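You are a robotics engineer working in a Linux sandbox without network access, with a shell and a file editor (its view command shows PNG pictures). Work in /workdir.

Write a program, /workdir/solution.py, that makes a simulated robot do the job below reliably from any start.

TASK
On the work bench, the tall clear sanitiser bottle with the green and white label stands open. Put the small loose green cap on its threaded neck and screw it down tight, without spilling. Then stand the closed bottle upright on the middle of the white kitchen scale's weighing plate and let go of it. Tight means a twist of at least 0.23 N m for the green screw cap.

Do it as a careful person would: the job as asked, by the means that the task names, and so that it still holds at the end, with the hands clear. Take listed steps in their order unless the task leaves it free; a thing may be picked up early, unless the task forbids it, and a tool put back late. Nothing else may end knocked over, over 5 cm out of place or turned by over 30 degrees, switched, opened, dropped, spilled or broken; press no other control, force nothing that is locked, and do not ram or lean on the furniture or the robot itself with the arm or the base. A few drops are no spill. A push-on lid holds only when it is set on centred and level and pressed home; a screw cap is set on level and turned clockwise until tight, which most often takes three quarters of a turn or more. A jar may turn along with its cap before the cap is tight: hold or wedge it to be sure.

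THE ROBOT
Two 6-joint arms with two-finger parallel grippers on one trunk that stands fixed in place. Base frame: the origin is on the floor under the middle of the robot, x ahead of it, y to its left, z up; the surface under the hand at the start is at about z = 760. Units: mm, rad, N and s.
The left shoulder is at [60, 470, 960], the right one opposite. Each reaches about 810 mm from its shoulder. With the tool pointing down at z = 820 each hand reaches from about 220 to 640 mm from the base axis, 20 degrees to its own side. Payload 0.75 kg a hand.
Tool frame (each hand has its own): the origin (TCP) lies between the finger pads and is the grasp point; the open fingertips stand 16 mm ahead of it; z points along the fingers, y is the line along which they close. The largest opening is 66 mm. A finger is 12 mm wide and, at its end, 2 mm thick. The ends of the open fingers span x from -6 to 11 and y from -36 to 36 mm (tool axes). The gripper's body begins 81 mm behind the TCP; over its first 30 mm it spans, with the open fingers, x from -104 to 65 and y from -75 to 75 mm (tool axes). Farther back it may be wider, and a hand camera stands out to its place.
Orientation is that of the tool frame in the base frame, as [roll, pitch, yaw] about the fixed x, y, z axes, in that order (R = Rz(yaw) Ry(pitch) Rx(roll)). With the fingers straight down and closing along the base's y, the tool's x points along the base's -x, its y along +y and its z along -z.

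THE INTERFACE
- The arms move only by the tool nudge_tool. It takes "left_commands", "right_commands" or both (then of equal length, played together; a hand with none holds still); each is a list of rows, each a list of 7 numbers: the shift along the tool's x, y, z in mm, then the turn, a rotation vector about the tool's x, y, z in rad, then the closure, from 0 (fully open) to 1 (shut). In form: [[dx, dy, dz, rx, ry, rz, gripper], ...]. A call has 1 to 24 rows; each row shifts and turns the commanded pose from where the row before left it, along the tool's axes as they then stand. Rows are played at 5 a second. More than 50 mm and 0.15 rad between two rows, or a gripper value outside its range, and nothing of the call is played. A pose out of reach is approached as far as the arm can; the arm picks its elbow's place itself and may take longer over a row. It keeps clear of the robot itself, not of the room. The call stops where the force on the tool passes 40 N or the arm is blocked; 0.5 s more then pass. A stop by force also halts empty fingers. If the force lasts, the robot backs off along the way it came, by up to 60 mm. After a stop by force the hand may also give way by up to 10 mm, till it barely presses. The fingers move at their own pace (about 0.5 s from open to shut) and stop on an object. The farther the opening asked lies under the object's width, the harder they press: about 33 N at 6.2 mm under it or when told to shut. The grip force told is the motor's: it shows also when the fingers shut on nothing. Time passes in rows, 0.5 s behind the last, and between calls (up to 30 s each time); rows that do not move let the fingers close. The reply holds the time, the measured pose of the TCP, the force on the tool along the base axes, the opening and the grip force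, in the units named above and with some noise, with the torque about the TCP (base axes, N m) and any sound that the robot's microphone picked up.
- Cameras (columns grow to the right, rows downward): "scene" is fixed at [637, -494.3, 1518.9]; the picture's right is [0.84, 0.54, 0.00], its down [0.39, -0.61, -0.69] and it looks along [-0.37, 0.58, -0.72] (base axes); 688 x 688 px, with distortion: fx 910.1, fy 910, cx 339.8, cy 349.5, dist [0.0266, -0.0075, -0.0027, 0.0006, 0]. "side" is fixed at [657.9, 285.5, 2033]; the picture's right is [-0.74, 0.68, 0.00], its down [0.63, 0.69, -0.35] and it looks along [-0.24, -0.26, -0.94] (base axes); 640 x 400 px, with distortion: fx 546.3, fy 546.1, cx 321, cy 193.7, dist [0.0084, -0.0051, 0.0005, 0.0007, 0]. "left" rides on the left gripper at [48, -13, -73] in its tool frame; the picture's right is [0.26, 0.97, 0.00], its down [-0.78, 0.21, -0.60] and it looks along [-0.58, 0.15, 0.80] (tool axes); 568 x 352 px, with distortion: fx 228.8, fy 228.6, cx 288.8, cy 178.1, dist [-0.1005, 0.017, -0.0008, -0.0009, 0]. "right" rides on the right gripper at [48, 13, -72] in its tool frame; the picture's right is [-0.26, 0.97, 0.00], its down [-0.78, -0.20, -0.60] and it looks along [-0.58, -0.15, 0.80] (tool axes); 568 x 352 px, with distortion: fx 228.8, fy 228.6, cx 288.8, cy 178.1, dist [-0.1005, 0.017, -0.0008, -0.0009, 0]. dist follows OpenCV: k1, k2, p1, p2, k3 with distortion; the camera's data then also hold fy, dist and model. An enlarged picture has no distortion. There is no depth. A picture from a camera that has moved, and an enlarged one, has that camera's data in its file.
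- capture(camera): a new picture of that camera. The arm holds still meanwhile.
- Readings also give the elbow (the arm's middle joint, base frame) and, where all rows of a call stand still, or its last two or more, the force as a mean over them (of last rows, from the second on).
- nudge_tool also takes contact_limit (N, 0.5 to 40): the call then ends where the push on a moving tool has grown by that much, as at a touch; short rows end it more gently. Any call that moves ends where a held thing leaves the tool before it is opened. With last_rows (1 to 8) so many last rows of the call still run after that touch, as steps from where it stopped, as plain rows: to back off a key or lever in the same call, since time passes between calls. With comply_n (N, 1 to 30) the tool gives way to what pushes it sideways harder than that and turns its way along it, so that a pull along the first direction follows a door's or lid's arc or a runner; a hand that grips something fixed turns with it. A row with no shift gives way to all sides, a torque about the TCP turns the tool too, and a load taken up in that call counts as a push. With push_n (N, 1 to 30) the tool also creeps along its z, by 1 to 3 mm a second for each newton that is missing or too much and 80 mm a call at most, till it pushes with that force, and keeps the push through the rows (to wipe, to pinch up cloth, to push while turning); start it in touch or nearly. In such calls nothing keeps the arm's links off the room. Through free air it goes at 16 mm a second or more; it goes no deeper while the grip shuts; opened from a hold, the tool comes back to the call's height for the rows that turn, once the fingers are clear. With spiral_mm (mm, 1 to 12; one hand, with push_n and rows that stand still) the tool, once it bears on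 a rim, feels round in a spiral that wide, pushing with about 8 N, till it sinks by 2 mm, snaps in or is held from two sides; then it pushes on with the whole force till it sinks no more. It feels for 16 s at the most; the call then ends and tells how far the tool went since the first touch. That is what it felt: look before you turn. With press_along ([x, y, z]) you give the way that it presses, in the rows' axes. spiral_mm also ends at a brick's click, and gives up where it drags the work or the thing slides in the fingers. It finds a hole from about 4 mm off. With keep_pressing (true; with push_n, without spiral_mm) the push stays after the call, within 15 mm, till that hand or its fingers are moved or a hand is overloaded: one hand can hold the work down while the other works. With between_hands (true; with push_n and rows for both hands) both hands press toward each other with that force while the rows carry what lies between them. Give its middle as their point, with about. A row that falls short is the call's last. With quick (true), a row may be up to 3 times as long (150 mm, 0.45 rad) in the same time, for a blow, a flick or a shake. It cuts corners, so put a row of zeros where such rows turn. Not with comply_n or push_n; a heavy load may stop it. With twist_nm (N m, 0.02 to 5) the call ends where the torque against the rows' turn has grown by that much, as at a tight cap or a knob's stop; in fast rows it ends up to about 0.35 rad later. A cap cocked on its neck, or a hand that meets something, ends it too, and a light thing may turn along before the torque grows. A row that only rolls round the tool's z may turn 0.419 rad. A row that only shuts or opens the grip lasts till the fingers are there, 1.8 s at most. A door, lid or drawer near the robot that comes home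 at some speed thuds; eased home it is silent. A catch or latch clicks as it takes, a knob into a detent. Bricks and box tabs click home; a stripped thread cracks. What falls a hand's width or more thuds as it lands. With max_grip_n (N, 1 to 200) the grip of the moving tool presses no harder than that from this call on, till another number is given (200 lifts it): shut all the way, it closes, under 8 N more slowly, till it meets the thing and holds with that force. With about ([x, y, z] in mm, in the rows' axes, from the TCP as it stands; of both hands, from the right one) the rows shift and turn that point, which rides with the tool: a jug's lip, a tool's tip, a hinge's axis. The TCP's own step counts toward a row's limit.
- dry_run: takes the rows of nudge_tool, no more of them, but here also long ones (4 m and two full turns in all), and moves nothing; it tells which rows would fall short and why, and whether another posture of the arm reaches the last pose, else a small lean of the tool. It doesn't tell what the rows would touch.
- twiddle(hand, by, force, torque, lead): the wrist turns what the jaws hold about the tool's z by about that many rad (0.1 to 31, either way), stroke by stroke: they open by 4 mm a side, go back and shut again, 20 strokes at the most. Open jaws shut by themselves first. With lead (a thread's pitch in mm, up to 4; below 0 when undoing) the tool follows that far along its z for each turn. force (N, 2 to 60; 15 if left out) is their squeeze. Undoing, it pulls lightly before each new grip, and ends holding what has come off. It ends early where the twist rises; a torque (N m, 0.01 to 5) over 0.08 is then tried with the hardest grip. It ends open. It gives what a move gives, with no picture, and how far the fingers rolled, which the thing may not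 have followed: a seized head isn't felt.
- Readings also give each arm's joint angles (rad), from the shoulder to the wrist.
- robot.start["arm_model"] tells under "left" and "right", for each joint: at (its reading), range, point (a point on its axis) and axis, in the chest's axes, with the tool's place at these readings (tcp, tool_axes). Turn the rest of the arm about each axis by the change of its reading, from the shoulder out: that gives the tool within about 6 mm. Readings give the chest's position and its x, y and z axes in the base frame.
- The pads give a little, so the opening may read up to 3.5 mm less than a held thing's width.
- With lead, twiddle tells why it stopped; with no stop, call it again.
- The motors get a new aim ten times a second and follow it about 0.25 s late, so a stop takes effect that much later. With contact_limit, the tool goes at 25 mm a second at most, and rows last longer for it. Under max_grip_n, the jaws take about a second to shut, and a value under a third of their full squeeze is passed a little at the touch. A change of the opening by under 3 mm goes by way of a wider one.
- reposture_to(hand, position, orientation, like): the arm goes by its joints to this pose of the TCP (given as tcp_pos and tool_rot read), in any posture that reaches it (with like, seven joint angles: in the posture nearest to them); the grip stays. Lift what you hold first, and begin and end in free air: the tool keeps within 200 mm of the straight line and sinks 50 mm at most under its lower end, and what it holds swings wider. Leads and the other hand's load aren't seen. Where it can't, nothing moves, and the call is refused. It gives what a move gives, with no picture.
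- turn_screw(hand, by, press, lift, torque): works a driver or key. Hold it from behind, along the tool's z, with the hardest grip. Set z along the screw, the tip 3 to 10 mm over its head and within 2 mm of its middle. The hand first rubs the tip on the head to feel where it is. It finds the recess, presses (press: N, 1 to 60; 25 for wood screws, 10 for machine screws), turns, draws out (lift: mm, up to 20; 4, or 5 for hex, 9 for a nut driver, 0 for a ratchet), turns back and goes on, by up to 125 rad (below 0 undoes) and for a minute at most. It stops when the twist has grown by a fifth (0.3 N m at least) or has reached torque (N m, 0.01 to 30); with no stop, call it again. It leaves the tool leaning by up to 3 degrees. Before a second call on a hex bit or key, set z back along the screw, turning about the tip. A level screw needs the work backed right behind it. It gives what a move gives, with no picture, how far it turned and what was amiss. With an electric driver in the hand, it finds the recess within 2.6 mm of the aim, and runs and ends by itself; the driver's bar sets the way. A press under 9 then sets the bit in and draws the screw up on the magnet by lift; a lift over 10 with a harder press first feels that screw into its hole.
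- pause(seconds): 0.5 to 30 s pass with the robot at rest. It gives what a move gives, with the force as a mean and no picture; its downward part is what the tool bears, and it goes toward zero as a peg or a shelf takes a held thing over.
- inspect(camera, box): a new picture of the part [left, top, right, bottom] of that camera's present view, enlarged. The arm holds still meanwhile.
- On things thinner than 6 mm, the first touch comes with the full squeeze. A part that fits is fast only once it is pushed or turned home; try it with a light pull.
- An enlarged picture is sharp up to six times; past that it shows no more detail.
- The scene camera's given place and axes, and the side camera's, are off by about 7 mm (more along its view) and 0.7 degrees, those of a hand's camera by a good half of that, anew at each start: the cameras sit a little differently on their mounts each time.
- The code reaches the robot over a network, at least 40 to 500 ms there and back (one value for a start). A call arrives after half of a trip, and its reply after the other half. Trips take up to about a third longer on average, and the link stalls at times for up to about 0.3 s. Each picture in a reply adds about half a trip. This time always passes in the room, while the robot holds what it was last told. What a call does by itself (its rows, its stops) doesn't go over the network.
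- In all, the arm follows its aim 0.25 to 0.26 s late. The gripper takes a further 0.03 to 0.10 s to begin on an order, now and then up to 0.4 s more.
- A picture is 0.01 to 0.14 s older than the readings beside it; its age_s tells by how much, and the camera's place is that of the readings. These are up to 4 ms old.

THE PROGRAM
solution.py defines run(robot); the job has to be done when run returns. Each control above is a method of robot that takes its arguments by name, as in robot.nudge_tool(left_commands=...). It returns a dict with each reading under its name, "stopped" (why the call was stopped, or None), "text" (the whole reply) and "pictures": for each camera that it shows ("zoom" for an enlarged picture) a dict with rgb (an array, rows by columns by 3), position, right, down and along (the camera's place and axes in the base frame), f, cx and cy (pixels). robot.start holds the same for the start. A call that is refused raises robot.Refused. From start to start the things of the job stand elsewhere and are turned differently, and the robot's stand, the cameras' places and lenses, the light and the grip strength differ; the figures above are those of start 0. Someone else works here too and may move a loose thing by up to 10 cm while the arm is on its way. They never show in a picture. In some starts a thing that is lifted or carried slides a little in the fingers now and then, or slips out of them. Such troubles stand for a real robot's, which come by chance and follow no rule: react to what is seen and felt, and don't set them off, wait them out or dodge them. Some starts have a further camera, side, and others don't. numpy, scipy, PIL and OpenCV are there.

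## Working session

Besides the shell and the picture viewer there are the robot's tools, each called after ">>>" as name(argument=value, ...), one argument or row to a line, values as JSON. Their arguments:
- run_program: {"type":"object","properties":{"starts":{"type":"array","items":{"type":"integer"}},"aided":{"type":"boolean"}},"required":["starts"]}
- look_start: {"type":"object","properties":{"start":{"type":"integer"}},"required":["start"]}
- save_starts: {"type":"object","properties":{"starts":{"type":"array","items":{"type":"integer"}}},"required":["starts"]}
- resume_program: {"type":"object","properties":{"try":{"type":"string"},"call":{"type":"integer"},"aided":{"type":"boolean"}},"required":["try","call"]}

Start 0 reads:
t: 0.0
left_tcp_pos: [345.7, 80.3, 1040.7]
left_tool_rot: [3.13, -0.007, 3.14]
left_wrist_force: [0.7, -0.6, 0.2]
left_wrist_torque: [0.0, 0.03, -0.01]
left_gripper_width: 65.9
left_gripper_force: 0.0
left_joint angles: [0.939, 0.468, 0.0, 0.97, 0.0, 1.717, 0.935]
left_elbow: [172.1, 317.8, 1201.1]
right_tcp_pos: [296.2, -195.3, 1140.5]
right_tool_rot: [-3.136, -0.007, -3.141]
right_wrist_force: [-1.1, -0.7, -0.4]
right_wrist_torque: [-0.03, 0.05, -0.04]
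right_gripper_width: 65.9
right_gripper_force: 0.1
right_joint angles: [0.86, 0.056, 0.0, 1.232, 0.002, 1.864, 0.859]
right_elbow: [110.1, -411.9, 1256.0]
chest position: [0.0, 0.2, 960.0]
chest axes: [[1.0, -0.0004, 0.0], [0.0004, 1.0, 0.0], [0.0, 0.0, 1.0]]
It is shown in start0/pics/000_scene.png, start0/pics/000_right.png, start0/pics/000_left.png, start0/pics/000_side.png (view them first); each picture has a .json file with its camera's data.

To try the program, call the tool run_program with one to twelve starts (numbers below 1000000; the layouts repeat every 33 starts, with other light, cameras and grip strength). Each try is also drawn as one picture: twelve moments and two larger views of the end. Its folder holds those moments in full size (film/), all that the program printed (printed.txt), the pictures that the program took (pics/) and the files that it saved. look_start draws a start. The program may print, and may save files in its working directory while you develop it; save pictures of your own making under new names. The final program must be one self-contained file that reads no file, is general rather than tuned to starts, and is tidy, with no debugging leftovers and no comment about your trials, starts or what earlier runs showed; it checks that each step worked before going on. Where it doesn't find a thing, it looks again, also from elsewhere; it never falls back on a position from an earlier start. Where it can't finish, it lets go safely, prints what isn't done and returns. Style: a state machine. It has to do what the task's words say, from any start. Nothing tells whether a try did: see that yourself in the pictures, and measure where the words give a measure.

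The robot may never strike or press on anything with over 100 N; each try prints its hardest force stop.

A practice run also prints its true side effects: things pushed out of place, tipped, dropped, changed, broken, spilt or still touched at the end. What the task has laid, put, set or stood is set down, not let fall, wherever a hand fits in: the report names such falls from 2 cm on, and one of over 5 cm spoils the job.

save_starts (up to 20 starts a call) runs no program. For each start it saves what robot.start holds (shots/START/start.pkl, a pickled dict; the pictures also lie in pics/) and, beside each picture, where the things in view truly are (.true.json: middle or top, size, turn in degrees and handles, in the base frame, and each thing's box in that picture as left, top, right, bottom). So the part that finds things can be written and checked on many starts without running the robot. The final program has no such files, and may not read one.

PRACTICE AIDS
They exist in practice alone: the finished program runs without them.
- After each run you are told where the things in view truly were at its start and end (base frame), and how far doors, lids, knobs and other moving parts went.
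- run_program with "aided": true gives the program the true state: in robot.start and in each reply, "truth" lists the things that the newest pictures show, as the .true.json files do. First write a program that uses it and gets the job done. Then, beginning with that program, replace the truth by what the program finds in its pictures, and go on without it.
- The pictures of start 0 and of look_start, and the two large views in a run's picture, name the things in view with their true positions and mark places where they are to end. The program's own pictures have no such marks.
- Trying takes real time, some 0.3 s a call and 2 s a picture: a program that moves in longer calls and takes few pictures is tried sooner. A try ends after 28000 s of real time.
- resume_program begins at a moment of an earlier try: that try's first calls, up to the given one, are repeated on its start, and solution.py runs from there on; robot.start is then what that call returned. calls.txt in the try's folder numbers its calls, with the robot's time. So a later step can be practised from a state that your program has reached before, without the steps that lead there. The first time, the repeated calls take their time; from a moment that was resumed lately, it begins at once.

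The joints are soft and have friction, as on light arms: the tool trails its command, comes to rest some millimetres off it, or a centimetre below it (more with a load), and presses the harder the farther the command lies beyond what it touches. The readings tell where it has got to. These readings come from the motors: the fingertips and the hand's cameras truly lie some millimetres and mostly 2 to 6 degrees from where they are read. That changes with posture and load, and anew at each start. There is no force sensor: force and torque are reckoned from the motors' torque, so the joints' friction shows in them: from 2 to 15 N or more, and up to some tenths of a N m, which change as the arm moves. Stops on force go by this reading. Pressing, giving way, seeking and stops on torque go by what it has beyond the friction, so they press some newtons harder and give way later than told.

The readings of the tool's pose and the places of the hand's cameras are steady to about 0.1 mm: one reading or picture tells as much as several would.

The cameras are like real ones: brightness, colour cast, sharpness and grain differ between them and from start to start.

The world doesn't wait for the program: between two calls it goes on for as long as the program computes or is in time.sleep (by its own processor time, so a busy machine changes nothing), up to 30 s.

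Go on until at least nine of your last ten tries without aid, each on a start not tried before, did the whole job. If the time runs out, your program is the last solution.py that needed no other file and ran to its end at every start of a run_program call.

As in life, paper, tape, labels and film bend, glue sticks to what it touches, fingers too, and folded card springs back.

```bash
cd /workdir; ls -laR . | head -50; nproc; free -g; python3 -c "import numpy, scipy, cv2, PIL; print(numpy.__version__, scipy.__version__, cv2.__version__, PIL.__version__)"; python3 --version; pip list 2>/dev/null
```

```text
.:
total 16
drwxr-xr-x  4 agent agent 4096 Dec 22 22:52 .
drwxr-xr-x 22 root  root  4096 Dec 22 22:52 ..
drwxr-xr-x  2 agent agent 4096 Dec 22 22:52 pics
drwxr-xr-x  3 agent agent 4096 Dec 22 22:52 start0

./pics:
total 8
drwxr-xr-x 2 agent agent 4096 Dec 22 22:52 .
drwxr-xr-x 4 agent agent 4096 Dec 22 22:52 ..

./start0:
total 12
drwxr-xr-x 3 agent agent 4096 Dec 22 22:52 .
drwxr-xr-x 4 agent agent 4096 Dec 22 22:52 ..
drwxr-xr-x 2 agent agent 4096 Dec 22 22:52 pics

./start0/pics:
total 1552
drwxr-xr-x 2 agent agent   4096 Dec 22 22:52 .
drwxr-xr-x 3 agent agent   4096 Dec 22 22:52 ..
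-rw-r--r-- 1 agent agent    272 Jan  1  1970 000_left.json
-rw-r--r-- 1 agent agent 250064 Jan  1  1970 000_left.png
-rw-r--r-- 1 agent agent    278 Jan  1  1970 000_right.json
-rw-r--r-- 1 agent agent 305529 Jan  1  1970 000_right.png
-rw-r--r-- 1 agent agent    275 Jan  1  1970 000_scene.json
-rw-r--r-- 1 agent agent 581217 Jan  1  1970 000_scene.png
-rw-r--r-- 1 agent agent    272 Jan  1  1970 000_side.json
-rw-r--r-- 1 agent agent 421185 Jan  1  1970 000_side.png
2
               total        used        free      shared  buff/cache   available
Mem:               3           0           3           0           0           3
Swap:              0           0           0
2.3.5 1.16.1 4.12.0 12.3.0
Python 3.13.15
```

View /workdir/start0/pics/000_scene.png

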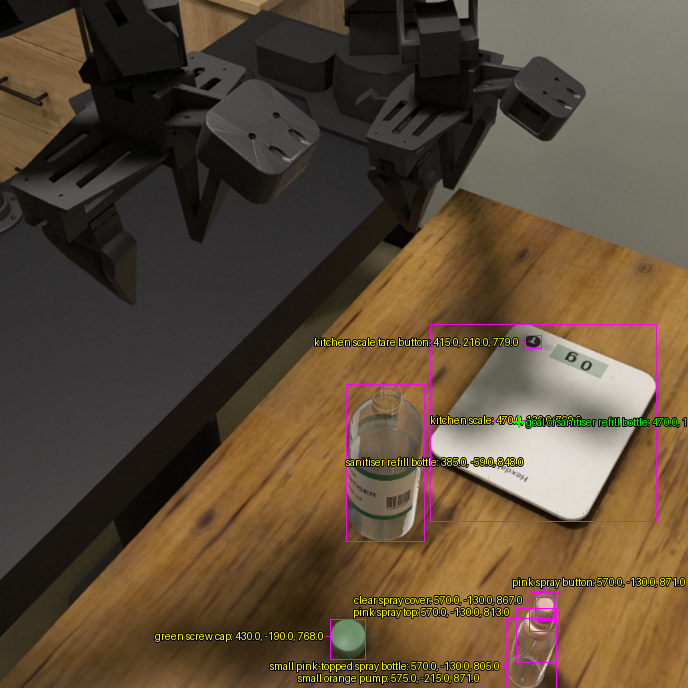

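View /workdir/start0/pics/000_right.png

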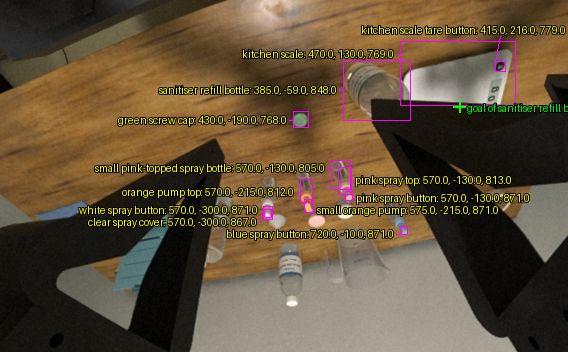

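View /workdir/start0/pics/000_left.png

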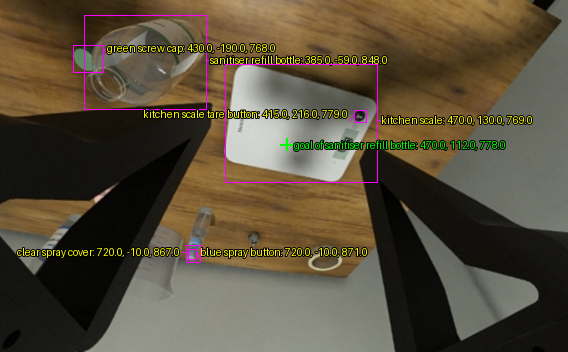

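View /workdir/start0/pics/000_side.png

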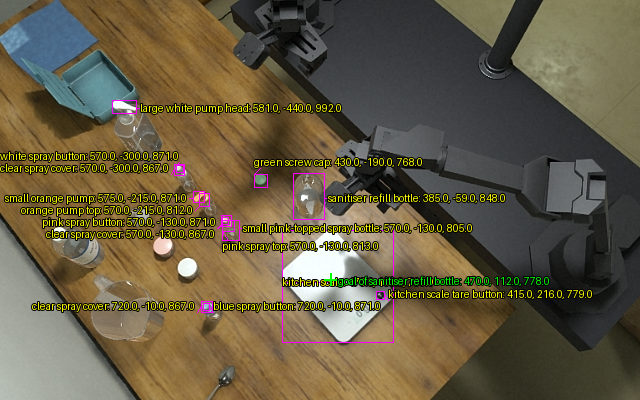

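>>> save_starts(
  starts=[0,1,2,3,4,5,6,7,8,9,10,11,12,13,14,15,16,17,18,19],
)

```text
shots/0: start.pkl, pics/000_scene.true.json, pics/000_right.true.json, pics/000_left.true.json, pics/000_side.true.json
shots/1: start.pkl, pics/000_scene.true.json, pics/000_right.true.json, pics/000_left.true.json, pics/000_side.true.json
shots/2: start.pkl, pics/000_scene.true.json, pics/000_right.true.json, pics/000_left.true.json, pics/000_side.true.json
shots/3: start.pkl, pics/000_scene.true.json, pics/000_right.true.json, pics/000_left.true.json, pics/000_side.true.json
shots/4: start.pkl, pics/000_scene.true.json, pics/000_right.true.json, pics/000_left.true.json, pics/000_side.true.json
shots/5: start.pkl, pics/000_scene.true.json, pics/000_right.true.json, pics/000_left.true.json, pics/000_side.true.json
shots/6: start.pkl, pics/000_scene.true.json, pics/000_right.true.json, pics/000_left.true.json, pics/000_side.true.json
shots/7: start.pkl, pics/000_scene.true.json, pics/000_right.true.json, pics/000_left.true.json, pics/000_side.true.json
shots/8: start.pkl, pics/000_scene.true.json, pics/000_right.true.json, pics/000_left.true.json, pics/000_side.true.json
shots/9: start.pkl, pics/000_scene.true.json, pics/000_right.true.json, pics/000_left.true.json, pics/000_side.true.json
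shots/10: start.pkl, pics/000_scene.true.json, pics/000_right.true.json, pics/000_left.true.json, pics/000_side.true.json
shots/11: start.pkl, pics/000_scene.true.json, pics/000_right.true.json, pics/000_left.true.json, pics/000_side.true.json
shots/12: start.pkl, pics/000_scene.true.json, pics/000_right.true.json, pics/000_left.true.json, pics/000_side.true.json
shots/13: start.pkl, pics/000_scene.true.json, pics/000_right.true.json, pics/000_left.true.json, pics/000_side.true.json
shots/14: start.pkl, pics/000_scene.true.json, pics/000_right.true.json, pics/000_left.true.json, pics/000_side.true.json
shots/15: start.pkl, pics/000_scene.true.json, pics/000_right.true.json, pics/000_left.true.json, pics/000_side.true.json
shots/16: start.pkl, pics/000_scene.true.json, pics/000_right.true.json, pics/000_left.true.json, pics/000_side.true.json
shots/17: start.pkl, pics/000_scene.true.json, pics/000_right.true.json, pics/000_left.true.json, pics/000_side.true.json
shots/18: start.pkl, pics/000_scene.true.json, pics/000_right.true.json, pics/000_left.true.json, pics/000_side.true.json
shots/19: start.pkl, pics/000_scene.true.json, pics/000_right.true.json, pics/000_left.true.json, pics/000_side.true.json
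```

```bash
cd /workdir; cat start0/pics/*.json; echo; ls -R shots | head -40
```

```text
{"position": [297.5, 66.4, 1113.3], "right": [-0.253, 0.9674, 0.0119], "down": [0.7816, 0.1971, 0.5919], "along": [0.5702, 0.159, -0.8059], "f": 228.8, "cx": 288.8, "cy": 178.1, "fy": 228.6, "dist": [-0.1005, 0.017, -0.0008, -0.0009, 0], "model": "radial", "age_s": 0.078}{"position": [248.4, -182.0, 1213.6], "right": [0.2561, 0.9666, -0.0086], "down": [0.7807, -0.2016, 0.5916], "along": [0.5701, -0.1581, -0.8062], "f": 228.8, "cx": 288.8, "cy": 178.1, "fy": 228.6, "dist": [-0.1005, 0.017, -0.0008, -0.0009, 0], "model": "radial", "age_s": 0.083}{"position": [637.0, -494.3, 1518.9], "right": [0.8417, 0.5399, 0.0], "down": [0.3912, -0.6099, -0.6892], "along": [-0.3721, 0.5801, -0.7246], "f": 910.1, "cx": 339.8, "cy": 349.5, "fy": 910.0, "dist": [0.0266, -0.0075, -0.0027, 0.0006, 0], "model": "radial", "age_s": 0.069}{"position": [657.9, 285.5, 2033.0], "right": [-0.736, 0.6769, 0.0], "down": [0.6343, 0.6897, -0.3493], "along": [-0.2365, -0.2571, -0.937], "f": 546.3, "cx": 321.0, "cy": 193.7, "fy": 546.1, "dist": [0.0084, -0.0051, 0.0005, 0.0007, 0], "model": "radial", "age_s": 0.078}
shots:
0
1
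10
11
12
13
14
15
16
17
18
19
2
3
4
5
6
7
8
9

shots/0:
pics
start.pkl

shots/0/pics:
000_left.json
000_left.png
000_left.true.json
000_right.json
000_right.png
000_right.true.json
000_scene.json
000_scene.png
000_scene.true.json
000_side.json
000_side.png
000_side.true.json
```

>>> save_starts(
  starts=[20,21,22,23,24,25,26,27,28,29,30,31,32,33,34,35,36,37,38,39],
)

```text
shots/20: start.pkl, pics/000_scene.true.json, pics/000_right.true.json, pics/000_left.true.json, pics/000_side.true.json
shots/21: start.pkl, pics/000_scene.true.json, pics/000_right.true.json, pics/000_left.true.json, pics/000_side.true.json
shots/22: start.pkl, pics/000_scene.true.json, pics/000_right.true.json, pics/000_left.true.json, pics/000_side.true.json
shots/23: start.pkl, pics/000_scene.true.json, pics/000_right.true.json, pics/000_left.true.json, pics/000_side.true.json
shots/24: start.pkl, pics/000_scene.true.json, pics/000_right.true.json, pics/000_left.true.json, pics/000_side.true.json
shots/25: start.pkl, pics/000_scene.true.json, pics/000_right.true.json, pics/000_left.true.json, pics/000_side.true.json
shots/26: start.pkl, pics/000_scene.true.json, pics/000_right.true.json, pics/000_left.true.json, pics/000_side.true.json
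shots/27: start.pkl, pics/000_scene.true.json, pics/000_right.true.json, pics/000_left.true.json, pics/000_side.true.json
shots/28: start.pkl, pics/000_scene.true.json, pics/000_right.true.json, pics/000_left.true.json, pics/000_side.true.json
shots/29: start.pkl, pics/000_scene.true.json, pics/000_right.true.json, pics/000_left.true.json, pics/000_side.true.json
shots/30: start.pkl, pics/000_scene.true.json, pics/000_right.true.json, pics/000_left.true.json, pics/000_side.true.json
shots/31: start.pkl, pics/000_scene.true.json, pics/000_right.true.json, pics/000_left.true.json, pics/000_side.true.json
shots/32: start.pkl, pics/000_scene.true.json, pics/000_right.true.json, pics/000_left.true.json, pics/000_side.true.json
shots/33: start.pkl, pics/000_scene.true.json, pics/000_right.true.json, pics/000_left.true.json, pics/000_side.true.json
shots/34: start.pkl, pics/000_scene.true.json, pics/000_right.true.json, pics/000_left.true.json, pics/000_side.true.json
shots/35: start.pkl, pics/000_scene.true.json, pics/000_right.true.json, pics/000_left.true.json, pics/000_side.true.json
shots/36: start.pkl, pics/000_scene.true.json, pics/000_right.true.json, pics/000_left.true.json, pics/000_side.true.json
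shots/37: start.pkl, pics/000_scene.true.json, pics/000_right.true.json, pics/000_left.true.json, pics/000_side.true.json
shots/38: start.pkl, pics/000_scene.true.json, pics/000_right.true.json, pics/000_left.true.json, pics/000_side.true.json
shots/39: start.pkl, pics/000_scene.true.json, pics/000_right.true.json, pics/000_left.true.json, pics/000_side.true.json
```

```bash
cd /workdir; cat shots/0/pics/000_side.true.json; echo; echo; python3 -c "
import pickle,pprint
s=pickle.load(open('shots/0/start.pkl','rb'))
for k,v in s.items():
    if k=='pictures':
        for c,p in v.items():
            print(c,{a:(b if a!='rgb' else b.shape) for a,b in p.items()})
    else: print(k, repr(v))
"
```

```text
{"time_s": 0.0, "things": [{"name": "sanitiser refill bottle", "centre": [385.0, -59.0, 848.0], "size": [68.0, 67.0, 176.0], "yaw": -43.0, "tilt": 0, "foot_top_z": [760.0, 936.0], "box": [293, 173, 324, 219]}, {"name": "kitchen scale pan", "top": [470.0, 112.0, 778.0], "size": [146.0, 140.0], "yaw": 180.0}, {"name": "kitchen scale", "centre": [470.0, 130.0, 769.0], "size": [170.0, 220.0, 18.0], "yaw": 180.0, "tilt": 0, "foot_top_z": [760.0, 778.0], "box": [282, 230, 393, 342]}, {"name": "kitchen scale tare button", "centre": [415.0, 216.0, 779.0], "handles": [[415.0, 216.0, 781.0]], "moves": "slides", "axis": [0.0, 0.0, -1.0], "now": -0.0, "shut_open": [0.0, 2.0], "box": [376, 291, 384, 299]}, {"name": "pink spray button", "centre": [570.0, -130.0, 871.0], "handles": [[570.0, -130.0, 878.0]], "moves": "slides", "axis": [0.0, 0.0, -1.0], "now": -0.0, "shut_open": [0.0, 5.0], "box": [222, 217, 228, 224]}, {"name": "clear spray cover", "centre": [570.0, -130.0, 867.0], "size": [19.0, 18.0, 28.0], "yaw": -170.0, "tilt": 0, "foot_top_z": [853.0, 881.0], "box": [221, 215, 231,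 226]}, {"name": "pink spray top", "centre": [570.0, -130.0, 813.0], "size": [23.0, 23.0, 94.0], "yaw": -170.0, "tilt": 0, "foot_top_z": [766.0, 860.0], "box": [222, 220, 234, 231]}, {"name": "small pink-topped spray bottle", "centre": [570.0, -130.0, 805.0], "size": [31.0, 31.0, 91.0], "yaw": -170.0, "tilt": 0, "foot_top_z": [760.0, 851.0], "box": [222, 220, 239, 240]}, {"name": "green screw cap", "centre": [430.0, -190.0, 768.0], "size": [30.0, 30.0, 16.0], "yaw": 180.0, "tilt": 0, "foot_top_z": [760.0, 776.0], "box": [254, 174, 267, 187]}, {"name": "small orange pump", "centre": [575.0, -215.0, 871.0], "handles": [[570.0, -215.0, 875.0]], "moves": "slides", "axis": [0.0, 0.0, -1.0], "now": -0.0, "shut_open": [0.0, 6.0], "box": [193, 191, 204, 202]}, {"name": "white spray button", "centre": [570.0, -300.0, 871.0], "handles": [[570.0, -300.0, 878.0]], "moves": "slides", "axis": [0.0, 0.0, -1.0], "now": -0.0, "shut_open": [0.0, 5.0], "box": [176, 165, 183, 172]}, {"name": "clear spray cover", "centre": [570.0, -300.0, 867.0], "size": [19.0, 18.0, 28.0], "yaw": 165.0, "tilt": 0, "foot_top_z": [853.0, 881.0], "box": [174, 164, 184, 175]}, {"name": "orange pump top", "centre": [570.0, -215.0, 812.0], "size": [23.0, 23.0, 92.0], "yaw": 4.0, "tilt": 0, "foot_top_z": [766.0, 858.0], "box": [199, 193, 209, 206]}, {"name": "large white pump head", "centre": [581.0, -440.0, 992.0], "handles": [[585.0, -445.0, 1001.0]], "moves": "slides", "axis": [0.0, 0.0, -1.0], "now": -0.0, "shut_open": [0.0, 14.0], "box": [112, 100, 136, 113]}, {"name": "blue spray button", "centre": [720.0, -10.0, 871.0], "handles": [[720.0, -10.0, 878.0]], "moves": "slides", "axis": [0.0, 0.0, -1.0], "now": -0.0, "shut_open": [0.0, 5.0], "box": [203, 303, 209, 310]}, {"name": "clear spray cover", "centre": [720.0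, -10.0, 867.0], "size": [19.0, 18.0, 28.0], "yaw": 180.0, "tilt": 0, "foot_top_z": [853.0, 881.0], "box": [201, 301, 212, 312]}]}

stopped None
text 't: 0.0\nleft_tcp_pos: [345.7, 80.3, 1040.7]\nleft_tool_rot: [3.13, -0.007, 3.14]\nleft_wrist_force: [0.7, -0.6, 0.2]\nleft_wrist_torque: [0.0, 0.03, -0.01]\nleft_gripper_width: 65.9\nleft_gripper_force: 0.0\nleft_joint angles: [0.939, 0.468, 0.0, 0.97, 0.0, 1.717, 0.935]\nleft_elbow: [172.1, 317.8, 1201.1]\nright_tcp_pos: [296.2, -195.3, 1140.5]\nright_tool_rot: [-3.136, -0.007, -3.141]\nright_wrist_force: [-1.1, -0.7, -0.4]\nright_wrist_torque: [-0.03, 0.05, -0.04]\nright_gripper_width: 65.9\nright_gripper_force: 0.1\nright_joint angles: [0.86, 0.056, 0.0, 1.232, 0.002, 1.864, 0.859]\nright_elbow: [110.1, -411.9, 1256.0]\nchest position: [0.0, 0.2, 960.0]\nchest axes: [[1.0, -0.0004, 0.0], [0.0004, 1.0, 0.0], [0.0, 0.0, 1.0]]'
t 0.0
left_tcp_pos [345.7, 80.3, 1040.7]
left_tool_rot [3.13, -0.007, 3.14]
left_wrist_force [0.7, -0.6, 0.2]
left_wrist_torque [0.0, 0.03, -0.01]
left_gripper_width 65.9
left_gripper_force 0.0
left_joint angles [0.939, 0.468, 0.0, 0.97, 0.0, 1.717, 0.935]
left_elbow [172.1, 317.8, 1201.1]
right_tcp_pos [296.2, -195.3, 1140.5]
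right_tool_rot [-3.136, -0.007, -3.141]
right_wrist_force [-1.1, -0.7, -0.4]
right_wrist_torque [-0.03, 0.05, -0.04]
right_gripper_width 65.9
right_gripper_force 0.1
right_joint angles [0.86, 0.056, 0.0, 1.232, 0.002, 1.864, 0.859]
right_elbow [110.1, -411.9, 1256.0]
chest position [0.0, 0.2, 960.0]
chest axes [[1.0, -0.0004, 0.0], [0.0004, 1.0, 0.0], [0.0, 0.0, 1.0]]
scene {'position': array([ 637. , -494.3, 1518.9]), 'right': array([0.8417, 0.5399, 0.    ]), 'down': array([ 0.3912, -0.6099, -0.6892]), 'along': array([-0.3721,  0.5801, -0.7246]), 'f': 910.1, 'cx': 339.8, 'cy': 349.5, 'fy': 910.0, 'dist': array([ 0.0266, -0.0075, -0.0027,  0.0006,  0.    ]), 'model': 'radial', 'age_s': 0.069, 'rgb': (688, 688, 3)}
right {'position': array([ 248.4, -182. , 1213.6]), 'right': array([ 0.2561,  0.9666, -0.0086]), 'down': array([ 0.7807, -0.2016,  0.5916]), 'along': array([ 0.5701, -0.1581, -0.8062]), 'f': 228.8, 'cx': 288.8, 'cy': 178.1, 'fy': 228.6, 'dist': array([-0.1005,  0.017 , -0.0008, -0.0009,  0.    ]), 'model': 'radial', 'age_s': 0.083, 'rgb': (352, 568, 3)}
left {'position': array([ 297.5,   66.4, 1113.3]), 'right': array([-0.253 ,  0.9674,  0.0119]), 'down': array([0.7816, 0.1971, 0.5919]), 'along': array([ 0.5702,  0.159 , -0.8059]), 'f': 228.8, 'cx': 288.8, 'cy': 178.1, 'fy': 228.6, 'dist': array([-0.1005,  0.017 , -0.0008, -0.0009,  0.    ]), 'model': 'radial', 'age_s': 0.078, 'rgb': (352, 568, 3)}
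side {'position': array([ 657.9,  285.5, 2033. ]), 'right': array([-0.736 ,  0.6769,  0.    ]), 'down': array([ 0.6343,  0.6897, -0.3493]), 'along': array([-0.2365, -0.2571, -0.937 ]), 'f': 546.3, 'cx': 321.0, 'cy': 193.7, 'fy': 546.1, 'dist': array([ 0.0084, -0.0051,  0.0005,  0.0007,  0.    ]), 'model': 'radial', 'age_s': 0.078, 'rgb': (400, 640, 3)}
arm_model {'left': {'at': [0.93846, 0.46792, 0.0, 0.97058, 0.0, 1.71723, 0.93602], 'range': [[-3.05433, 3.05433], [-1.81514, 1.22173], [0.0, 0.0], [0.03491, 3.10669], [-3.05433, 3.05433], [-1.8326, 2.19911], [-3.05433, 3.05433]], 'point': [[60.0, 470.0, -48.0], [60.0, 470.0, 0.0], [60.0, 470.0, 0.0], [171.4, 318.0, 240.9], [288.6, 158.0, 267.3], [347.1, 78.1, 280.4], [346.3, 79.3, 175.7]], 'axis': [[0.0, 0.0, -1.0], [0.8067, 0.591, 0.0], [0.0, 0.0, 0.0], [0.8067, 0.591, 0.0], [-0.5858, 0.7996, -0.1318], [0.8067, 0.591, 0.0], [0.0084, -0.0115, 0.9999]], 'slides': [False, False, False, False, False, False, False], 'tcp': [345.5, 80.4, 80.7], 'tool_axes': [[-1.0, 0.0017, 0.0076], [0.0018, 0.9999, 0.0115], [-0.0076, 0.0115, -0.9999]]}, 'right': {'at': [0.85975, 0.0555, 0.0, 1.2315, 0.00244, 1.86366, 0.8587], 'range': [[-3.05433, 3.05433], [-1.81514, 1.22173], [0.0, 0.0], [0.03491, 3.10669], [-3.05433, 3.05433], [-1.8326, 2.19911], [-3.05433, 3.05433]], 'point': [[60.0, -470.0, -48.1], [60.0, -470.0, 0.0], [60.0, -470.0, 0.0], [109.7, -412.3, 296.2], [235.0, -266.8, 352.2], [297.6, -194.1, 380.2], [296.8, -194.7, 275.5]], 'axis': [[0.0, 0.0, 1.0], [-0.7577, 0.6526, 0.0], [0.0, 0.0, 0.0], [-0.7577, 0.6526, 0.0], [0.6265, 0.7274, 0.2799], [-0.7581, 0.6521, 0.0023], [-0.0078, -0.0055, -1.0]], 'slides': [False, False, False, False, False, False, False], 'tcp': [296.2, -195.2, 180.5], 'tool_axes': [[-1.0, -0.001, 0.007], [-0.001, 1.0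, -0.0055], [-0.007, -0.0055, -1.0]]}}
```

```bash
cd /workdir; cat > tools_truth.py <<'E'
import pickle,json,glob,numpy as np
def load(s): return pickle.load(open(f'shots/{s}/start.pkl','rb'))
def truth(s):
    d={}
    for f in glob.glob(f'shots/{s}/pics/*.true.json'):
        cam=f.split('000_')[1].split('.')[0]
        for t in json.load(open(f))['things']:
            e=d.setdefault(t['name'],dict(t)); e.setdefault('cams',{})[cam]=t.get('box')
    return d
E
python3 -c "
from tools_truth import *
for s in range(40):
    st=load(s);T=truth(s)
    b=T['sanitiser refill bottle'];c=T['green screw cap'];p=T['kitchen scale pan'];k=T['kitchen scale']
    print(s,list(st['pictures']),'B',b['centre'],b['size'],b['yaw'],'C',c['centre'],c['size'],c['tilt'],'P',p['top'],p['size'],p['yaw'],k['size'],sorted(c['cams']))
for s in range(40):
    st=load(s)
    print(s,st['left_tcp_pos'],st['right_tcp_pos'],st['left_tool_rot'],st['chest position'],st['chest axes'][0],st['pictures']['scene']['position'],st['pictures']['scene']['f'],st['pictures']['scene']['rgb'].shape,st['pictures']['left']['f'],st['pictures']['left']['rgb'].shape)
"
```

```text
0 ['scene', 'right', 'left', 'side'] B [385.0, -59.0, 848.0] [68.0, 67.0, 176.0] -43.0 C [430.0, -190.0, 768.0] [30.0, 30.0, 16.0] 0 P [470.0, 112.0, 778.0] [146.0, 140.0] 180.0 [170.0, 220.0, 18.0] ['left', 'right', 'scene', 'side']
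1 ['scene', 'right', 'left', 'side'] B [416.0, -96.0, 848.0] [68.0, 67.0, 176.0] -50.0 C [430.0, -190.0, 768.0] [30.0, 30.0, 16.0] 0 P [470.0, 112.0, 778.0] [146.0, 140.0] 180.0 [170.0, 220.0, 18.0] ['left', 'right', 'scene', 'side']
2 ['scene', 'right', 'left', 'side'] B [356.0, -33.0, 848.0] [68.0, 67.0, 176.0] -10.0 C [430.0, -190.0, 768.0] [30.0, 30.0, 16.0] 0 P [470.0, 112.0, 778.0] [146.0, 140.0] 180.0 [170.0, 220.0, 18.0] ['left', 'right', 'scene', 'side']
3 ['scene', 'right', 'left', 'side'] B [394.0, -57.0, 848.0] [68.0, 67.0, 176.0] -169.0 C [480.0, -140.0, 768.0] [30.0, 30.0, 16.0] 0 P [520.0, 162.0, 778.0] [146.0, 140.0] -180.0 [170.0, 220.0, 18.0] ['left', 'right', 'scene', 'side']
4 ['scene', 'right', 'left', 'side'] B [390.0, -86.0, 848.0] [68.0, 67.0, 176.0] -81.0 C [480.0, -140.0, 768.0] [30.0, 30.0, 16.0] 0 P [520.0, 162.0, 778.0] [146.0, 140.0] -180.0 [170.0, 220.0, 18.0] ['left', 'right', 'scene', 'side']
5 ['scene', 'right', 'left', 'side'] B [470.0, -54.0, 848.0] [68.0, 67.0, 176.0] -130.0 C [430.0, -190.0, 768.0] [30.0, 30.0, 16.0] 0 P [470.0, 112.0, 778.0] [146.0, 140.0] 180.0 [170.0, 220.0, 18.0] ['left', 'right', 'scene', 'side']
6 ['scene', 'right', 'left', 'side'] B [438.0, -70.0, 848.0] [68.0, 67.0, 176.0] -1.0 C [480.0, -190.0, 768.0] [30.0, 30.0, 16.0] 0 P [520.0, 112.0, 778.0] [146.0, 140.0] 180.0 [170.0, 220.0, 18.0] ['left', 'right', 'scene', 'side']
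7 ['scene', 'right', 'left', 'side'] B [404.0, -118.0, 848.0] [68.0, 67.0, 176.0] 92.0 C [480.0, -140.0, 768.0] [30.0, 30.0, 16.0] 0 P [520.0, 162.0, 778.0] [146.0, 140.0] 180.0 [170.0, 220.0, 18.0] ['left', 'right', 'scene', 'side']
8 ['scene', 'right', 'left', 'side'] B [365.0, -5.0, 848.0] [68.0, 67.0, 176.0] -1.0 C [430.0, -90.0, 768.0] [30.0, 30.0, 16.0] 0 P [470.0, 212.0, 778.0] [146.0, 140.0] -180.0 [170.0, 220.0, 18.0] ['left', 'right', 'scene', 'side']
9 ['scene', 'right', 'left', 'side'] B [408.0, -42.0, 848.0] [68.0, 67.0, 176.0] 154.0 C [430.0, -190.0, 768.0] [30.0, 30.0, 16.0] 0 P [470.0, 112.0, 778.0] [146.0, 140.0] 180.0 [170.0, 220.0, 18.0] ['left', 'right', 'scene', 'side']
10 ['scene', 'right', 'left', 'side'] B [378.0, 65.0, 848.0] [68.0, 67.0, 176.0] -111.0 C [480.0, -140.0, 768.0] [30.0, 30.0, 16.0] 0 P [520.0, 162.0, 778.0] [146.0, 140.0] -180.0 [170.0, 220.0, 18.0] ['left', 'right', 'scene', 'side']
11 ['scene', 'right', 'left', 'side'] B [340.0, -77.0, 848.0] [68.0, 67.0, 176.0] -150.0 C [430.0, -190.0, 768.0] [30.0, 30.0, 16.0] 0 P [470.0, 112.0, 778.0] [146.0, 140.0] 180.0 [170.0, 220.0, 18.0] ['left', 'right', 'scene', 'side']
12 ['scene', 'right', 'left', 'side'] B [427.0, -60.0, 848.0] [68.0, 67.0, 176.0] 149.0 C [430.0, -140.0, 768.0] [30.0, 30.0, 16.0] 0 P [470.0, 162.0, 778.0] [146.0, 140.0] -180.0 [170.0, 220.0, 18.0] ['left', 'right', 'scene', 'side']
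13 ['scene', 'right', 'left', 'side'] B [438.0, -50.0, 848.0] [68.0, 67.0, 176.0] 14.0 C [430.0, -190.0, 768.0] [30.0, 30.0, 16.0] 0 P [470.0, 112.0, 778.0] [146.0, 140.0] 180.0 [170.0, 220.0, 18.0] ['left', 'right', 'scene', 'side']
14 ['scene', 'right', 'left', 'side'] B [345.0, -16.0, 848.0] [68.0, 67.0, 176.0] 7.0 C [430.0, -140.0, 768.0] [30.0, 30.0, 16.0] 0 P [470.0, 162.0, 778.0] [146.0, 140.0] 180.0 [170.0, 220.0, 18.0] ['left', 'right', 'scene', 'side']
15 ['scene', 'right', 'left', 'side'] B [368.0, -2.0, 848.0] [68.0, 67.0, 176.0] 135.0 C [480.0, -140.0, 768.0] [30.0, 30.0, 16.0] 0 P [520.0, 162.0, 778.0] [146.0, 140.0] -180.0 [170.0, 220.0, 18.0] ['left', 'right', 'scene', 'side']
16 ['scene', 'right', 'left', 'side'] B [474.0, -48.0, 848.0] [68.0, 67.0, 176.0] -131.0 C [430.0, -140.0, 768.0] [30.0, 30.0, 16.0] 0 P [470.0, 162.0, 778.0] [146.0, 140.0] -180.0 [170.0, 220.0, 18.0] ['left', 'right', 'scene', 'side']
17 ['scene', 'right', 'left', 'side'] B [384.0, -84.0, 848.0] [68.0, 67.0, 176.0] -130.0 C [430.0, -190.0, 768.0] [30.0, 30.0, 16.0] 0 P [470.0, 112.0, 778.0] [146.0, 140.0] 180.0 [170.0, 220.0, 18.0] ['left', 'right', 'scene', 'side']
18 ['scene', 'right', 'left', 'side'] B [366.0, -57.0, 848.0] [68.0, 67.0, 176.0] -127.0 C [480.0, -140.0, 768.0] [30.0, 30.0, 16.0] 0 P [520.0, 162.0, 778.0] [146.0, 140.0] -180.0 [170.0, 220.0, 18.0] ['left', 'right', 'scene', 'side']
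19 ['scene', 'right', 'left', 'side'] B [383.0, -57.0, 848.0] [68.0, 67.0, 176.0] 97.0 C [430.0, -190.0, 768.0] [30.0, 30.0, 16.0] 0 P [470.0, 112.0, 778.0] [146.0, 140.0] 180.0 [170.0, 220.0, 18.0] ['left', 'right', 'scene', 'side']
20 ['scene', 'right', 'left', 'side'] B [360.0, -124.0, 848.0] [68.0, 67.0, 176.0] 162.0 C [430.0, -190.0, 768.0] [30.0, 30.0, 16.0] 0 P [470.0, 112.0, 778.0] [146.0, 140.0] 180.0 [170.0, 220.0, 18.0] ['left', 'right', 'scene', 'side']
21 ['scene', 'right', 'left', 'side'] B [344.0, -67.0, 848.0] [68.0, 67.0, 176.0] 157.0 C [430.0, -190.0, 768.0] [30.0, 30.0, 16.0] 0 P [470.0, 112.0, 778.0] [146.0, 140.0] 180.0 [170.0, 220.0, 18.0] ['left', 'right', 'scene', 'side']
22 ['scene', 'right', 'left', 'side'] B [434.0, -52.0, 848.0] [68.0, 67.0, 176.0] -35.0 C [430.0, -190.0, 768.0] [30.0, 30.0, 16.0] 0 P [470.0, 112.0, 778.0] [146.0, 140.0] -180.0 [170.0, 220.0, 18.0] ['left', 'right', 'scene', 'side']
23 ['scene', 'right', 'left', 'side'] B [411.0, -61.0, 848.0] [68.0, 67.0, 176.0] -95.0 C [430.0, -140.0, 768.0] [30.0, 30.0, 16.0] 0 P [470.0, 162.0, 778.0] [146.0, 140.0] 180.0 [170.0, 220.0, 18.0] ['left', 'right', 'scene', 'side']
24 ['scene', 'right', 'left', 'side'] B [347.0, -138.0, 848.0] [68.0, 67.0, 176.0] 172.0 C [430.0, -190.0, 768.0] [30.0, 30.0, 16.0] 0 P [470.0, 112.0, 778.0] [146.0, 140.0] -180.0 [170.0, 220.0, 18.0] ['left', 'right', 'scene', 'side']
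25 ['scene', 'right', 'left', 'side'] B [392.0, -40.0, 848.0] [68.0, 67.0, 176.0] -158.0 C [430.0, -190.0, 768.0] [30.0, 30.0, 16.0] 0 P [470.0, 112.0, 778.0] [146.0, 140.0] -180.0 [170.0, 220.0, 18.0] ['left', 'right', 'scene', 'side']
26 ['scene', 'right', 'left', 'side'] B [390.0, -55.0, 848.0] [68.0, 67.0, 176.0] -34.0 C [430.0, -190.0, 768.0] [30.0, 30.0, 16.0] 0 P [470.0, 112.0, 778.0] [146.0, 140.0] -180.0 [170.0, 220.0, 18.0] ['left', 'right', 'scene', 'side']
27 ['scene', 'right', 'left', 'side'] B [467.0, 17.0, 848.0] [68.0, 67.0, 176.0] -80.0 C [430.0, -140.0, 768.0] [30.0, 30.0, 16.0] 0 P [470.0, 162.0, 778.0] [146.0, 140.0] 180.0 [170.0, 220.0, 18.0] ['left', 'right', 'scene', 'side']
28 ['scene', 'right', 'left', 'side'] B [347.0, -32.0, 848.0] [68.0, 67.0, 176.0] -5.0 C [430.0, -190.0, 768.0] [30.0, 30.0, 16.0] 0 P [470.0, 112.0, 778.0] [146.0, 140.0] -180.0 [170.0, 220.0, 18.0] ['left', 'right', 'scene', 'side']
29 ['scene', 'right', 'left', 'side'] B [475.0, -88.0, 848.0] [68.0, 67.0, 176.0] 133.0 C [430.0, -190.0, 768.0] [30.0, 30.0, 16.0] 0 P [470.0, 112.0, 778.0] [146.0, 140.0] -180.0 [170.0, 220.0, 18.0] ['left', 'right', 'scene', 'side']
30 ['scene', 'right', 'left', 'side'] B [515.0, -22.0, 848.0] [68.0, 67.0, 176.0] -30.0 C [480.0, -140.0, 768.0] [30.0, 30.0, 16.0] 0 P [520.0, 162.0, 778.0] [146.0, 140.0] -180.0 [170.0, 220.0, 18.0] ['left', 'right', 'scene', 'side']
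31 ['scene', 'right', 'left', 'side'] B [452.0, -90.0, 848.0] [68.0, 67.0, 176.0] 148.0 C [430.0, -190.0, 768.0] [30.0, 30.0, 16.0] 0 P [470.0, 112.0, 778.0] [146.0, 140.0] -180.0 [170.0, 220.0, 18.0] ['left', 'right', 'scene', 'side']
32 ['scene', 'right', 'left', 'side'] B [352.0, -38.0, 848.0] [68.0, 67.0, 176.0] -107.0 C [430.0, -190.0, 768.0] [30.0, 30.0, 16.0] 0 P [470.0, 112.0, 778.0] [146.0, 140.0] 180.0 [170.0, 220.0, 18.0] ['left', 'right', 'scene', 'side']
33 ['scene', 'right', 'left', 'side'] B [385.0, -59.0, 848.0] [68.0, 67.0, 176.0] -43.0 C [430.0, -190.0, 768.0] [30.0, 30.0, 16.0] 0 P [470.0, 112.0, 778.0] [146.0, 140.0] 180.0 [170.0, 220.0, 18.0] ['left', 'right', 'scene', 'side']
34 ['scene', 'right', 'left', 'side'] B [416.0, -96.0, 848.0] [68.0, 67.0, 176.0] -50.0 C [430.0, -190.0, 768.0] [30.0, 30.0, 16.0] 0 P [470.0, 112.0, 778.0] [146.0, 140.0] -180.0 [170.0, 220.0, 18.0] ['left', 'right', 'scene', 'side']
35 ['scene', 'right', 'left', 'side'] B [356.0, -33.0, 848.0] [68.0, 67.0, 176.0] -10.0 C [430.0, -190.0, 768.0] [30.0, 30.0, 16.0] 0 P [470.0, 112.0, 778.0] [146.0, 140.0] 180.0 [170.0, 220.0, 18.0] ['left', 'right', 'scene', 'side']
36 ['scene', 'right', 'left', 'side'] B [394.0, -57.0, 848.0] [68.0, 67.0, 176.0] -169.0 C [480.0, -140.0, 768.0] [30.0, 30.0, 16.0] 0 P [520.0, 162.0, 778.0] [146.0, 140.0] 180.0 [170.0, 220.0, 18.0] ['left', 'right', 'scene', 'side']
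37 ['scene', 'right', 'left', 'side'] B [390.0, -86.0, 848.0] [68.0, 67.0, 176.0] -81.0 C [480.0, -140.0, 768.0] [30.0, 30.0, 16.0] 0 P [520.0, 162.0, 778.0] [146.0, 140.0] -180.0 [170.0, 220.0, 18.0] ['left', 'right', 'scene', 'side']
38 ['scene', 'right', 'left', 'side'] B [470.0, -54.0, 848.0] [68.0, 67.0, 176.0] -130.0 C [430.0, -190.0, 768.0] [30.0, 30.0, 16.0] 0 P [470.0, 112.0, 778.0] [146.0, 140.0] -180.0 [170.0, 220.0, 18.0] ['left', 'right', 'scene', 'side']
39 ['scene', 'right', 'left', 'side'] B [438.0, -70.0, 848.0] [68.0, 67.0, 176.0] -1.0 C [480.0, -190.0, 768.0] [30.0, 30.0, 16.0] 0 P [520.0, 112.0, 778.0] [146.0, 140.0] 180.0 [170.0, 220.0, 18.0] ['left', 'right', 'scene', 'side']
0 [345.7, 80.3, 1040.7] [296.2, -195.3, 1140.5] [3.13, -0.007, 3.14] [0.0, 0.2, 960.0] [1.0, -0.0004, 0.0] [ 637.  -494.3 1518.9] 910.1 (688, 688, 3) 228.8 (352, 568, 3)
1 [278.7, 80.9, 1088.7] [358.0, -216.5, 1042.5] [3.131, -0.005, 3.14] [-0.0, 0.1, 959.9] [1.0, -0.0004, 0.0] [ 705.5 -341.6 1602.1] 919.3 (688, 688, 3) 228.8 (352, 568, 3)
2 [339.1, 102.5, 1041.4] [348.3, -231.7, 1042.5] [3.131, -0.005, -3.141] [-0.1, -0.0, 960.1] [1.0, -0.0004, 0.0] [ 702.2  348.7 1588.1] 726.5 (688, 688, 3) 228.8 (352, 568, 3)
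3 [320.0, 151.8, 1041.8] [363.6, -207.0, 1043.0] [3.131, -0.009, 3.14] [0.0, -0.1, 959.9] [1.0, 0.0, 0.0] [ 833.3  453.3 1488.8] 689.4 (688, 688, 3) 228.8 (352, 568, 3)
4 [271.5, 102.6, 1064.3] [299.7, -189.2, 1081.0] [3.131, -0.005, 3.14] [0.1, -0.2, 960.0] [1.0, 0.0, 0.0] [ 482.6  716.6 1388.6] 765.5 (688, 688, 3) 228.8 (352, 568, 3)
5 [346.5, 72.8, 1040.1] [321.6, -148.4, 1042.8] [3.131, -0.009, 3.14] [-0.1, 0.1, 960.0] [1.0, -0.0004, 0.0] [ 766.4  323.8 1552.9] 766.9 (688, 688, 3) 228.8 (352, 568, 3)
6 [345.9, 75.1, 1040.9] [314.0, -164.0, 1042.8] [3.13, -0.009, 3.138] [0.1, -0.1, 960.2] [1.0, -0.0004, 0.0] [ 620.8 -655.2 1354.6] 919.3 (688, 688, 3) 228.8 (352, 568, 3)
7 [283.0, 66.5, 1088.9] [294.1, -197.7, 1120.8] [3.128, -0.005, 3.141] [-0.0, -0.0, 959.9] [1.0, -0.0004, 0.0] [ 598.6  681.2 1391.3] 717.5 (688, 688, 3) 228.8 (352, 568, 3)
8 [366.5, 203.1, 1042.6] [343.8, -83.6, 1041.0] [3.135, -0.007, -3.141] [-0.1, -0.1, 959.8] [1.0, 0.0, 0.0] [ 754.9 -198.8 1599.7] 855.9 (688, 688, 3) 228.8 (352, 568, 3)
9 [340.9, 94.5, 1041.7] [266.8, -114.0, 1085.9] [3.133, -0.007, 3.141] [0.1, 0.1, 959.9] [1.0, -0.0004, 0.0] [  79.5 -737.4 1796.5] 919.3 (688, 688, 3) 228.8 (352, 568, 3)
10 [324.2, 141.6, 1041.5] [331.4, -125.2, 1041.9] [3.131, -0.009, 3.14] [0.0, -0.0, 960.0] [1.0, 0.0, 0.0] [ 700.5 -518.2 1477.9] 875.3 (688, 688, 3) 228.8 (352, 568, 3)
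11 [341.5, 95.0, 1041.2] [357.6, -216.9, 1042.1] [3.129, -0.007, 3.141] [0.1, -0.0, 960.0] [1.0, -0.0004, 0.0] [ 760.4  463.5 1453.7] 724.1 (688, 688, 3) 228.8 (352, 568, 3)
12 [274.1, 94.8, 1084.4] [266.9, -114.0, 1096.8] [3.131, -0.007, 3.14] [-0.0, -0.2, 959.9] [1.0, 0.0, 0.0] [ 771.6  263.6 1600.1] 722.2 (688, 688, 3) 228.8 (352, 568, 3)
13 [339.1, 102.1, 1042.2] [294.1, -197.4, 1120.9] [3.133, -0.005, 3.141] [-0.1, -0.2, 960.0] [1.0, -0.0004, 0.0] [ 783.7  363.9 1515.2] 745.1 (688, 688, 3) 228.8 (352, 568, 3)
14 [317.9, 157.1, 1042.1] [335.7, -113.8, 1041.2] [3.131, -0.007, 3.14] [-0.1, 0.1, 960.1] [1.0, -0.0004, 0.0] [ 633.6 -557.3 1415.7] 896.1 (688, 688, 3) 228.8 (352, 568, 3)
15 [273.6, 96.2, 1100.0] [274.3, -94.9, 1070.2] [3.131, -0.009, 3.14] [-0.1, -0.1, 959.9] [1.0, 0.0, 0.0] [ 709.6  421.5 1602.5] 793.0 (688, 688, 3) 228.8 (352, 568, 3)
16 [279.8, 76.7, 1099.2] [325.1, -140.1, 1041.9] [3.131, -0.006, 3.14] [0.1, 0.1, 959.9] [1.0, 0.0, 0.0] [ 340.4 -601.9 1407.4] 919.3 (688, 688, 3) 228.8 (352, 568, 3)
17 [275.6, 91.5, 1085.3] [308.3, -174.6, 1103.3] [3.131, -0.005, 3.141] [-0.1, 0.1, 960.1] [1.0, -0.0004, 0.0] [ 823.2  185.4 1571.2] 711.2 (688, 688, 3) 228.8 (352, 568, 3)
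18 [326.8, 136.9, 1041.8] [326.2, -137.2, 1041.6] [3.133, -0.009, 3.141] [-0.1, 0.2, 960.1] [1.0, 0.0, 0.0] [ 878.3  771.  1716. ] 919.3 (688, 688, 3) 228.8 (352, 568, 3)
19 [272.8, 99.0, 1083.9] [342.7, -238.8, 1101.0] [3.131, -0.008, 3.14] [0.2, 0.1, 959.9] [1.0, -0.0004, 0.0] [ 794.   205.6 1594.7] 726.5 (688, 688, 3) 228.8 (352, 568, 3)
20 [286.3, 47.0, 1041.3] [309.9, -171.7, 1119.0] [3.129, -0.005, 3.14] [0.0, 0.1, 960.2] [1.0, -0.0004, 0.0] [ 797.5  310.  1537.8] 690.6 (688, 688, 3) 228.8 (352, 568, 3)
21 [285.9, 50.9, 1040.7] [365.7, -203.7, 1042.6] [3.129, -0.005, 3.14] [-0.0, -0.0, 960.1] [1.0, -0.0004, 0.0] [   8.  -368.1 1631.1] 919.3 (688, 688, 3) 228.8 (352, 568, 3)
22 [347.1, 72.5, 1040.4] [304.7, -180.7, 1092.4] [3.13, -0.007, -3.141] [-0.0, -0.1, 959.9] [1.0, 0.0, 0.0] [ 690.6  365.1 1576. ] 757.6 (688, 688, 3) 228.8 (352, 568, 3)
23 [280.0, 77.0, 1101.5] [270.3, -103.9, 1100.0] [3.131, -0.007, 3.138] [0.0, 0.4, 960.0] [1.0, -0.0004, 0.0] [ 555.2 -415.  1575.3] 917.8 (688, 688, 3) 228.8 (352, 568, 3)
24 [345.4, 78.2, 1040.2] [305.3, -179.4, 1098.5] [3.129, -0.009, 3.14] [0.1, 0.1, 959.9] [1.0, 0.0, 0.0] [ 700.9  307.4 1609.2] 683.9 (688, 688, 3) 228.8 (352, 568, 3)
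25 [336.8, 110.4, 1041.1] [366.1, -202.3, 1042.6] [3.129, -0.009, 3.14] [-0.1, -0.2, 960.1] [1.0, 0.0, 0.0] [ 758.1  277.8 1585. ] 729.1 (688, 688, 3) 228.8 (352, 568, 3)
26 [330.3, 128.2, 1041.5] [388.3, -259.3, 1043.0] [3.131, -0.007, -3.141] [0.1, 0.1, 960.1] [1.0, 0.0, 0.0] [ 785.8 -546.3 1418. ] 918.9 (688, 688, 3) 228.8 (352, 568, 3)
27 [274.1, 95.7, 1076.6] [262.7, -123.7, 1091.3] [3.131, -0.006, 3.14] [0.1, 0.2, 960.0] [1.0, -0.0004, 0.0] [ 651.7 -453.9 1514.1] 866.5 (688, 688, 3) 228.8 (352, 568, 3)
28 [266.8, 113.7, 1065.6] [307.0, -176.2, 1069.6] [3.133, -0.005, 3.139] [-0.1, 0.0, 959.9] [1.0, 0.0, 0.0] [ 756.1 -348.  1554.1] 893.7 (688, 688, 3) 228.8 (352, 568, 3)
29 [276.9, 87.9, 1075.3] [349.4, -230.4, 1080.5] [3.129, -0.005, 3.141] [0.0, 0.1, 960.0] [1.0, 0.0, 0.0] [ 322.5  657.4 1368.8] 816.7 (688, 688, 3) 228.8 (352, 568, 3)
30 [316.3, 160.7, 1042.4] [326.1, -138.4, 1042.0] [3.133, -0.005, 3.141] [0.1, 0.0, 960.1] [1.0, 0.0, 0.0] [ 422.1 -938.5 1536. ] 919.3 (688, 688, 3) 228.8 (352, 568, 3)
31 [285.1, 51.3, 1041.5] [316.6, -159.3, 1042.2] [3.131, -0.005, -3.141] [-0.0, 0.0, 960.2] [1.0, 0.0, 0.0] [ 697.2  379.  1563.4] 748.8 (688, 688, 3) 228.8 (352, 568, 3)
32 [276.0, 90.7, 1103.2] [263.4, -122.1, 1103.3] [3.131, -0.005, 3.14] [0.1, 0.2, 960.1] [1.0, -0.0004, 0.0] [ 819.4 -383.9 1474.1] 876.7 (688, 688, 3) 228.8 (352, 568, 3)
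33 [285.0, 55.1, 1041.1] [367.5, -199.7, 1041.7] [3.129, -0.005, 3.14] [-0.1, -0.0, 960.1] [1.0, -0.0004, 0.0] [ 842.4  369.9 1455.7] 758.8 (688, 688, 3) 228.8 (352, 568, 3)
34 [336.6, 111.2, 1041.4] [308.5, -174.1, 1075.3] [3.131, -0.007, 3.138] [-0.1, -0.3, 960.0] [1.0, 0.0, 0.0] [ 837.1  370.9 1461.5] 723.7 (688, 688, 3) 228.8 (352, 568, 3)
35 [280.1, 76.9, 1072.8] [360.3, -213.4, 1042.3] [3.131, -0.005, 3.14] [-0.2, 0.1, 960.1] [1.0, -0.0004, 0.0] [ 769.9 -405.3 1521.5] 887.4 (688, 688, 3) 228.8 (352, 568, 3)
36 [341.4, 93.6, 1040.7] [268.5, -110.7, 1108.0] [3.131, -0.009, 3.14] [-0.0, 0.2, 960.0] [1.0, -0.0004, 0.0] [ 733.6 -395.3 1539.3] 876.7 (688, 688, 3) 228.8 (352, 568, 3)
37 [282.2, 68.9, 1071.7] [299.0, -190.4, 1104.6] [3.131, -0.005, 3.14] [0.2, 0.0, 960.0] [1.0, 0.0, 0.0] [ 196.6  705.6 1387.9] 815.5 (688, 688, 3) 228.8 (352, 568, 3)
38 [345.8, 76.4, 1040.8] [321.9, -147.5, 1042.6] [3.133, -0.009, 3.14] [0.1, -0.1, 960.1] [1.0, 0.0, 0.0] [ 838.7  474.7 1356.7] 759.3 (688, 688, 3) 228.8 (352, 568, 3)
39 [346.1, 74.3, 1040.7] [355.0, -221.7, 1077.8] [3.13, -0.009, 3.138] [0.0, -0.1, 960.0] [1.0, -0.0004, 0.0] [ 466.1  726.4 1845.1] 919.3 (688, 688, 3) 228.8 (352, 568, 3)
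```

```bash
cd /workdir; mkdir -p v; python3 -c "
from tools_truth import *
import cv2
def mont(ims,n,sc):
    ims=[cv2.resize(i,None,fx=sc,fy=sc,interpolation=cv2.INTER_AREA) for i in ims]
    while len(ims)%n: ims.append(ims[0]*0)
    return np.vstack([np.hstack(ims[i:i+n]) for i in range(0,len(ims),n)])
for k in range(2):
    ims=[]
    for s in range(k*20,k*20+20):
        i=load(s)['pictures']['scene']['rgb'][:,:,::-1].copy(); cv2.putText(i,str(s),(10,40),0,1.3,(0,255,255),3); ims.append(i)
    cv2.imwrite(f'v/scene{k}.png',mont(ims,5,0.55))
ims=[]
for s in range(12):
    i=load(s)['pictures']['side']['rgb'][:,:,::-1].copy(); print(i.shape,load(s)['pictures']['side']['position']); i=cv2.resize(i,(640,400)); cv2.putText(i,str(s),(10,40),0,1.3,(0,255,255),3); ims.append(i)
cv2.imwrite('v/side.png',mont(ims,3,1))
"
```

```text
(400, 640, 3) [ 657.9  285.5 2033. ]
(400, 640, 3) [ 392.5 -203.1 2099.1]
(400, 640, 3) [ 304.  -113.7 2134.5]
(400, 640, 3) [ 313.1  -55.1 1793.4]
(400, 640, 3) [ 471.4  -93.4 1777.8]
(400, 640, 3) [ 457.8 -197.  1724.3]
(400, 640, 3) [ 392.3  -83.9 2114.1]
(400, 640, 3) [ 368.9  -60.1 1786.9]
(400, 640, 3) [ 362.   271.  1758.2]
(400, 640, 3) [ 439.2 -116.3 2102.1]
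(400, 640, 3) [ 572.6  158.9 1755.4]
(400, 640, 3) [ 396.3 -175.7 2123.3]
```

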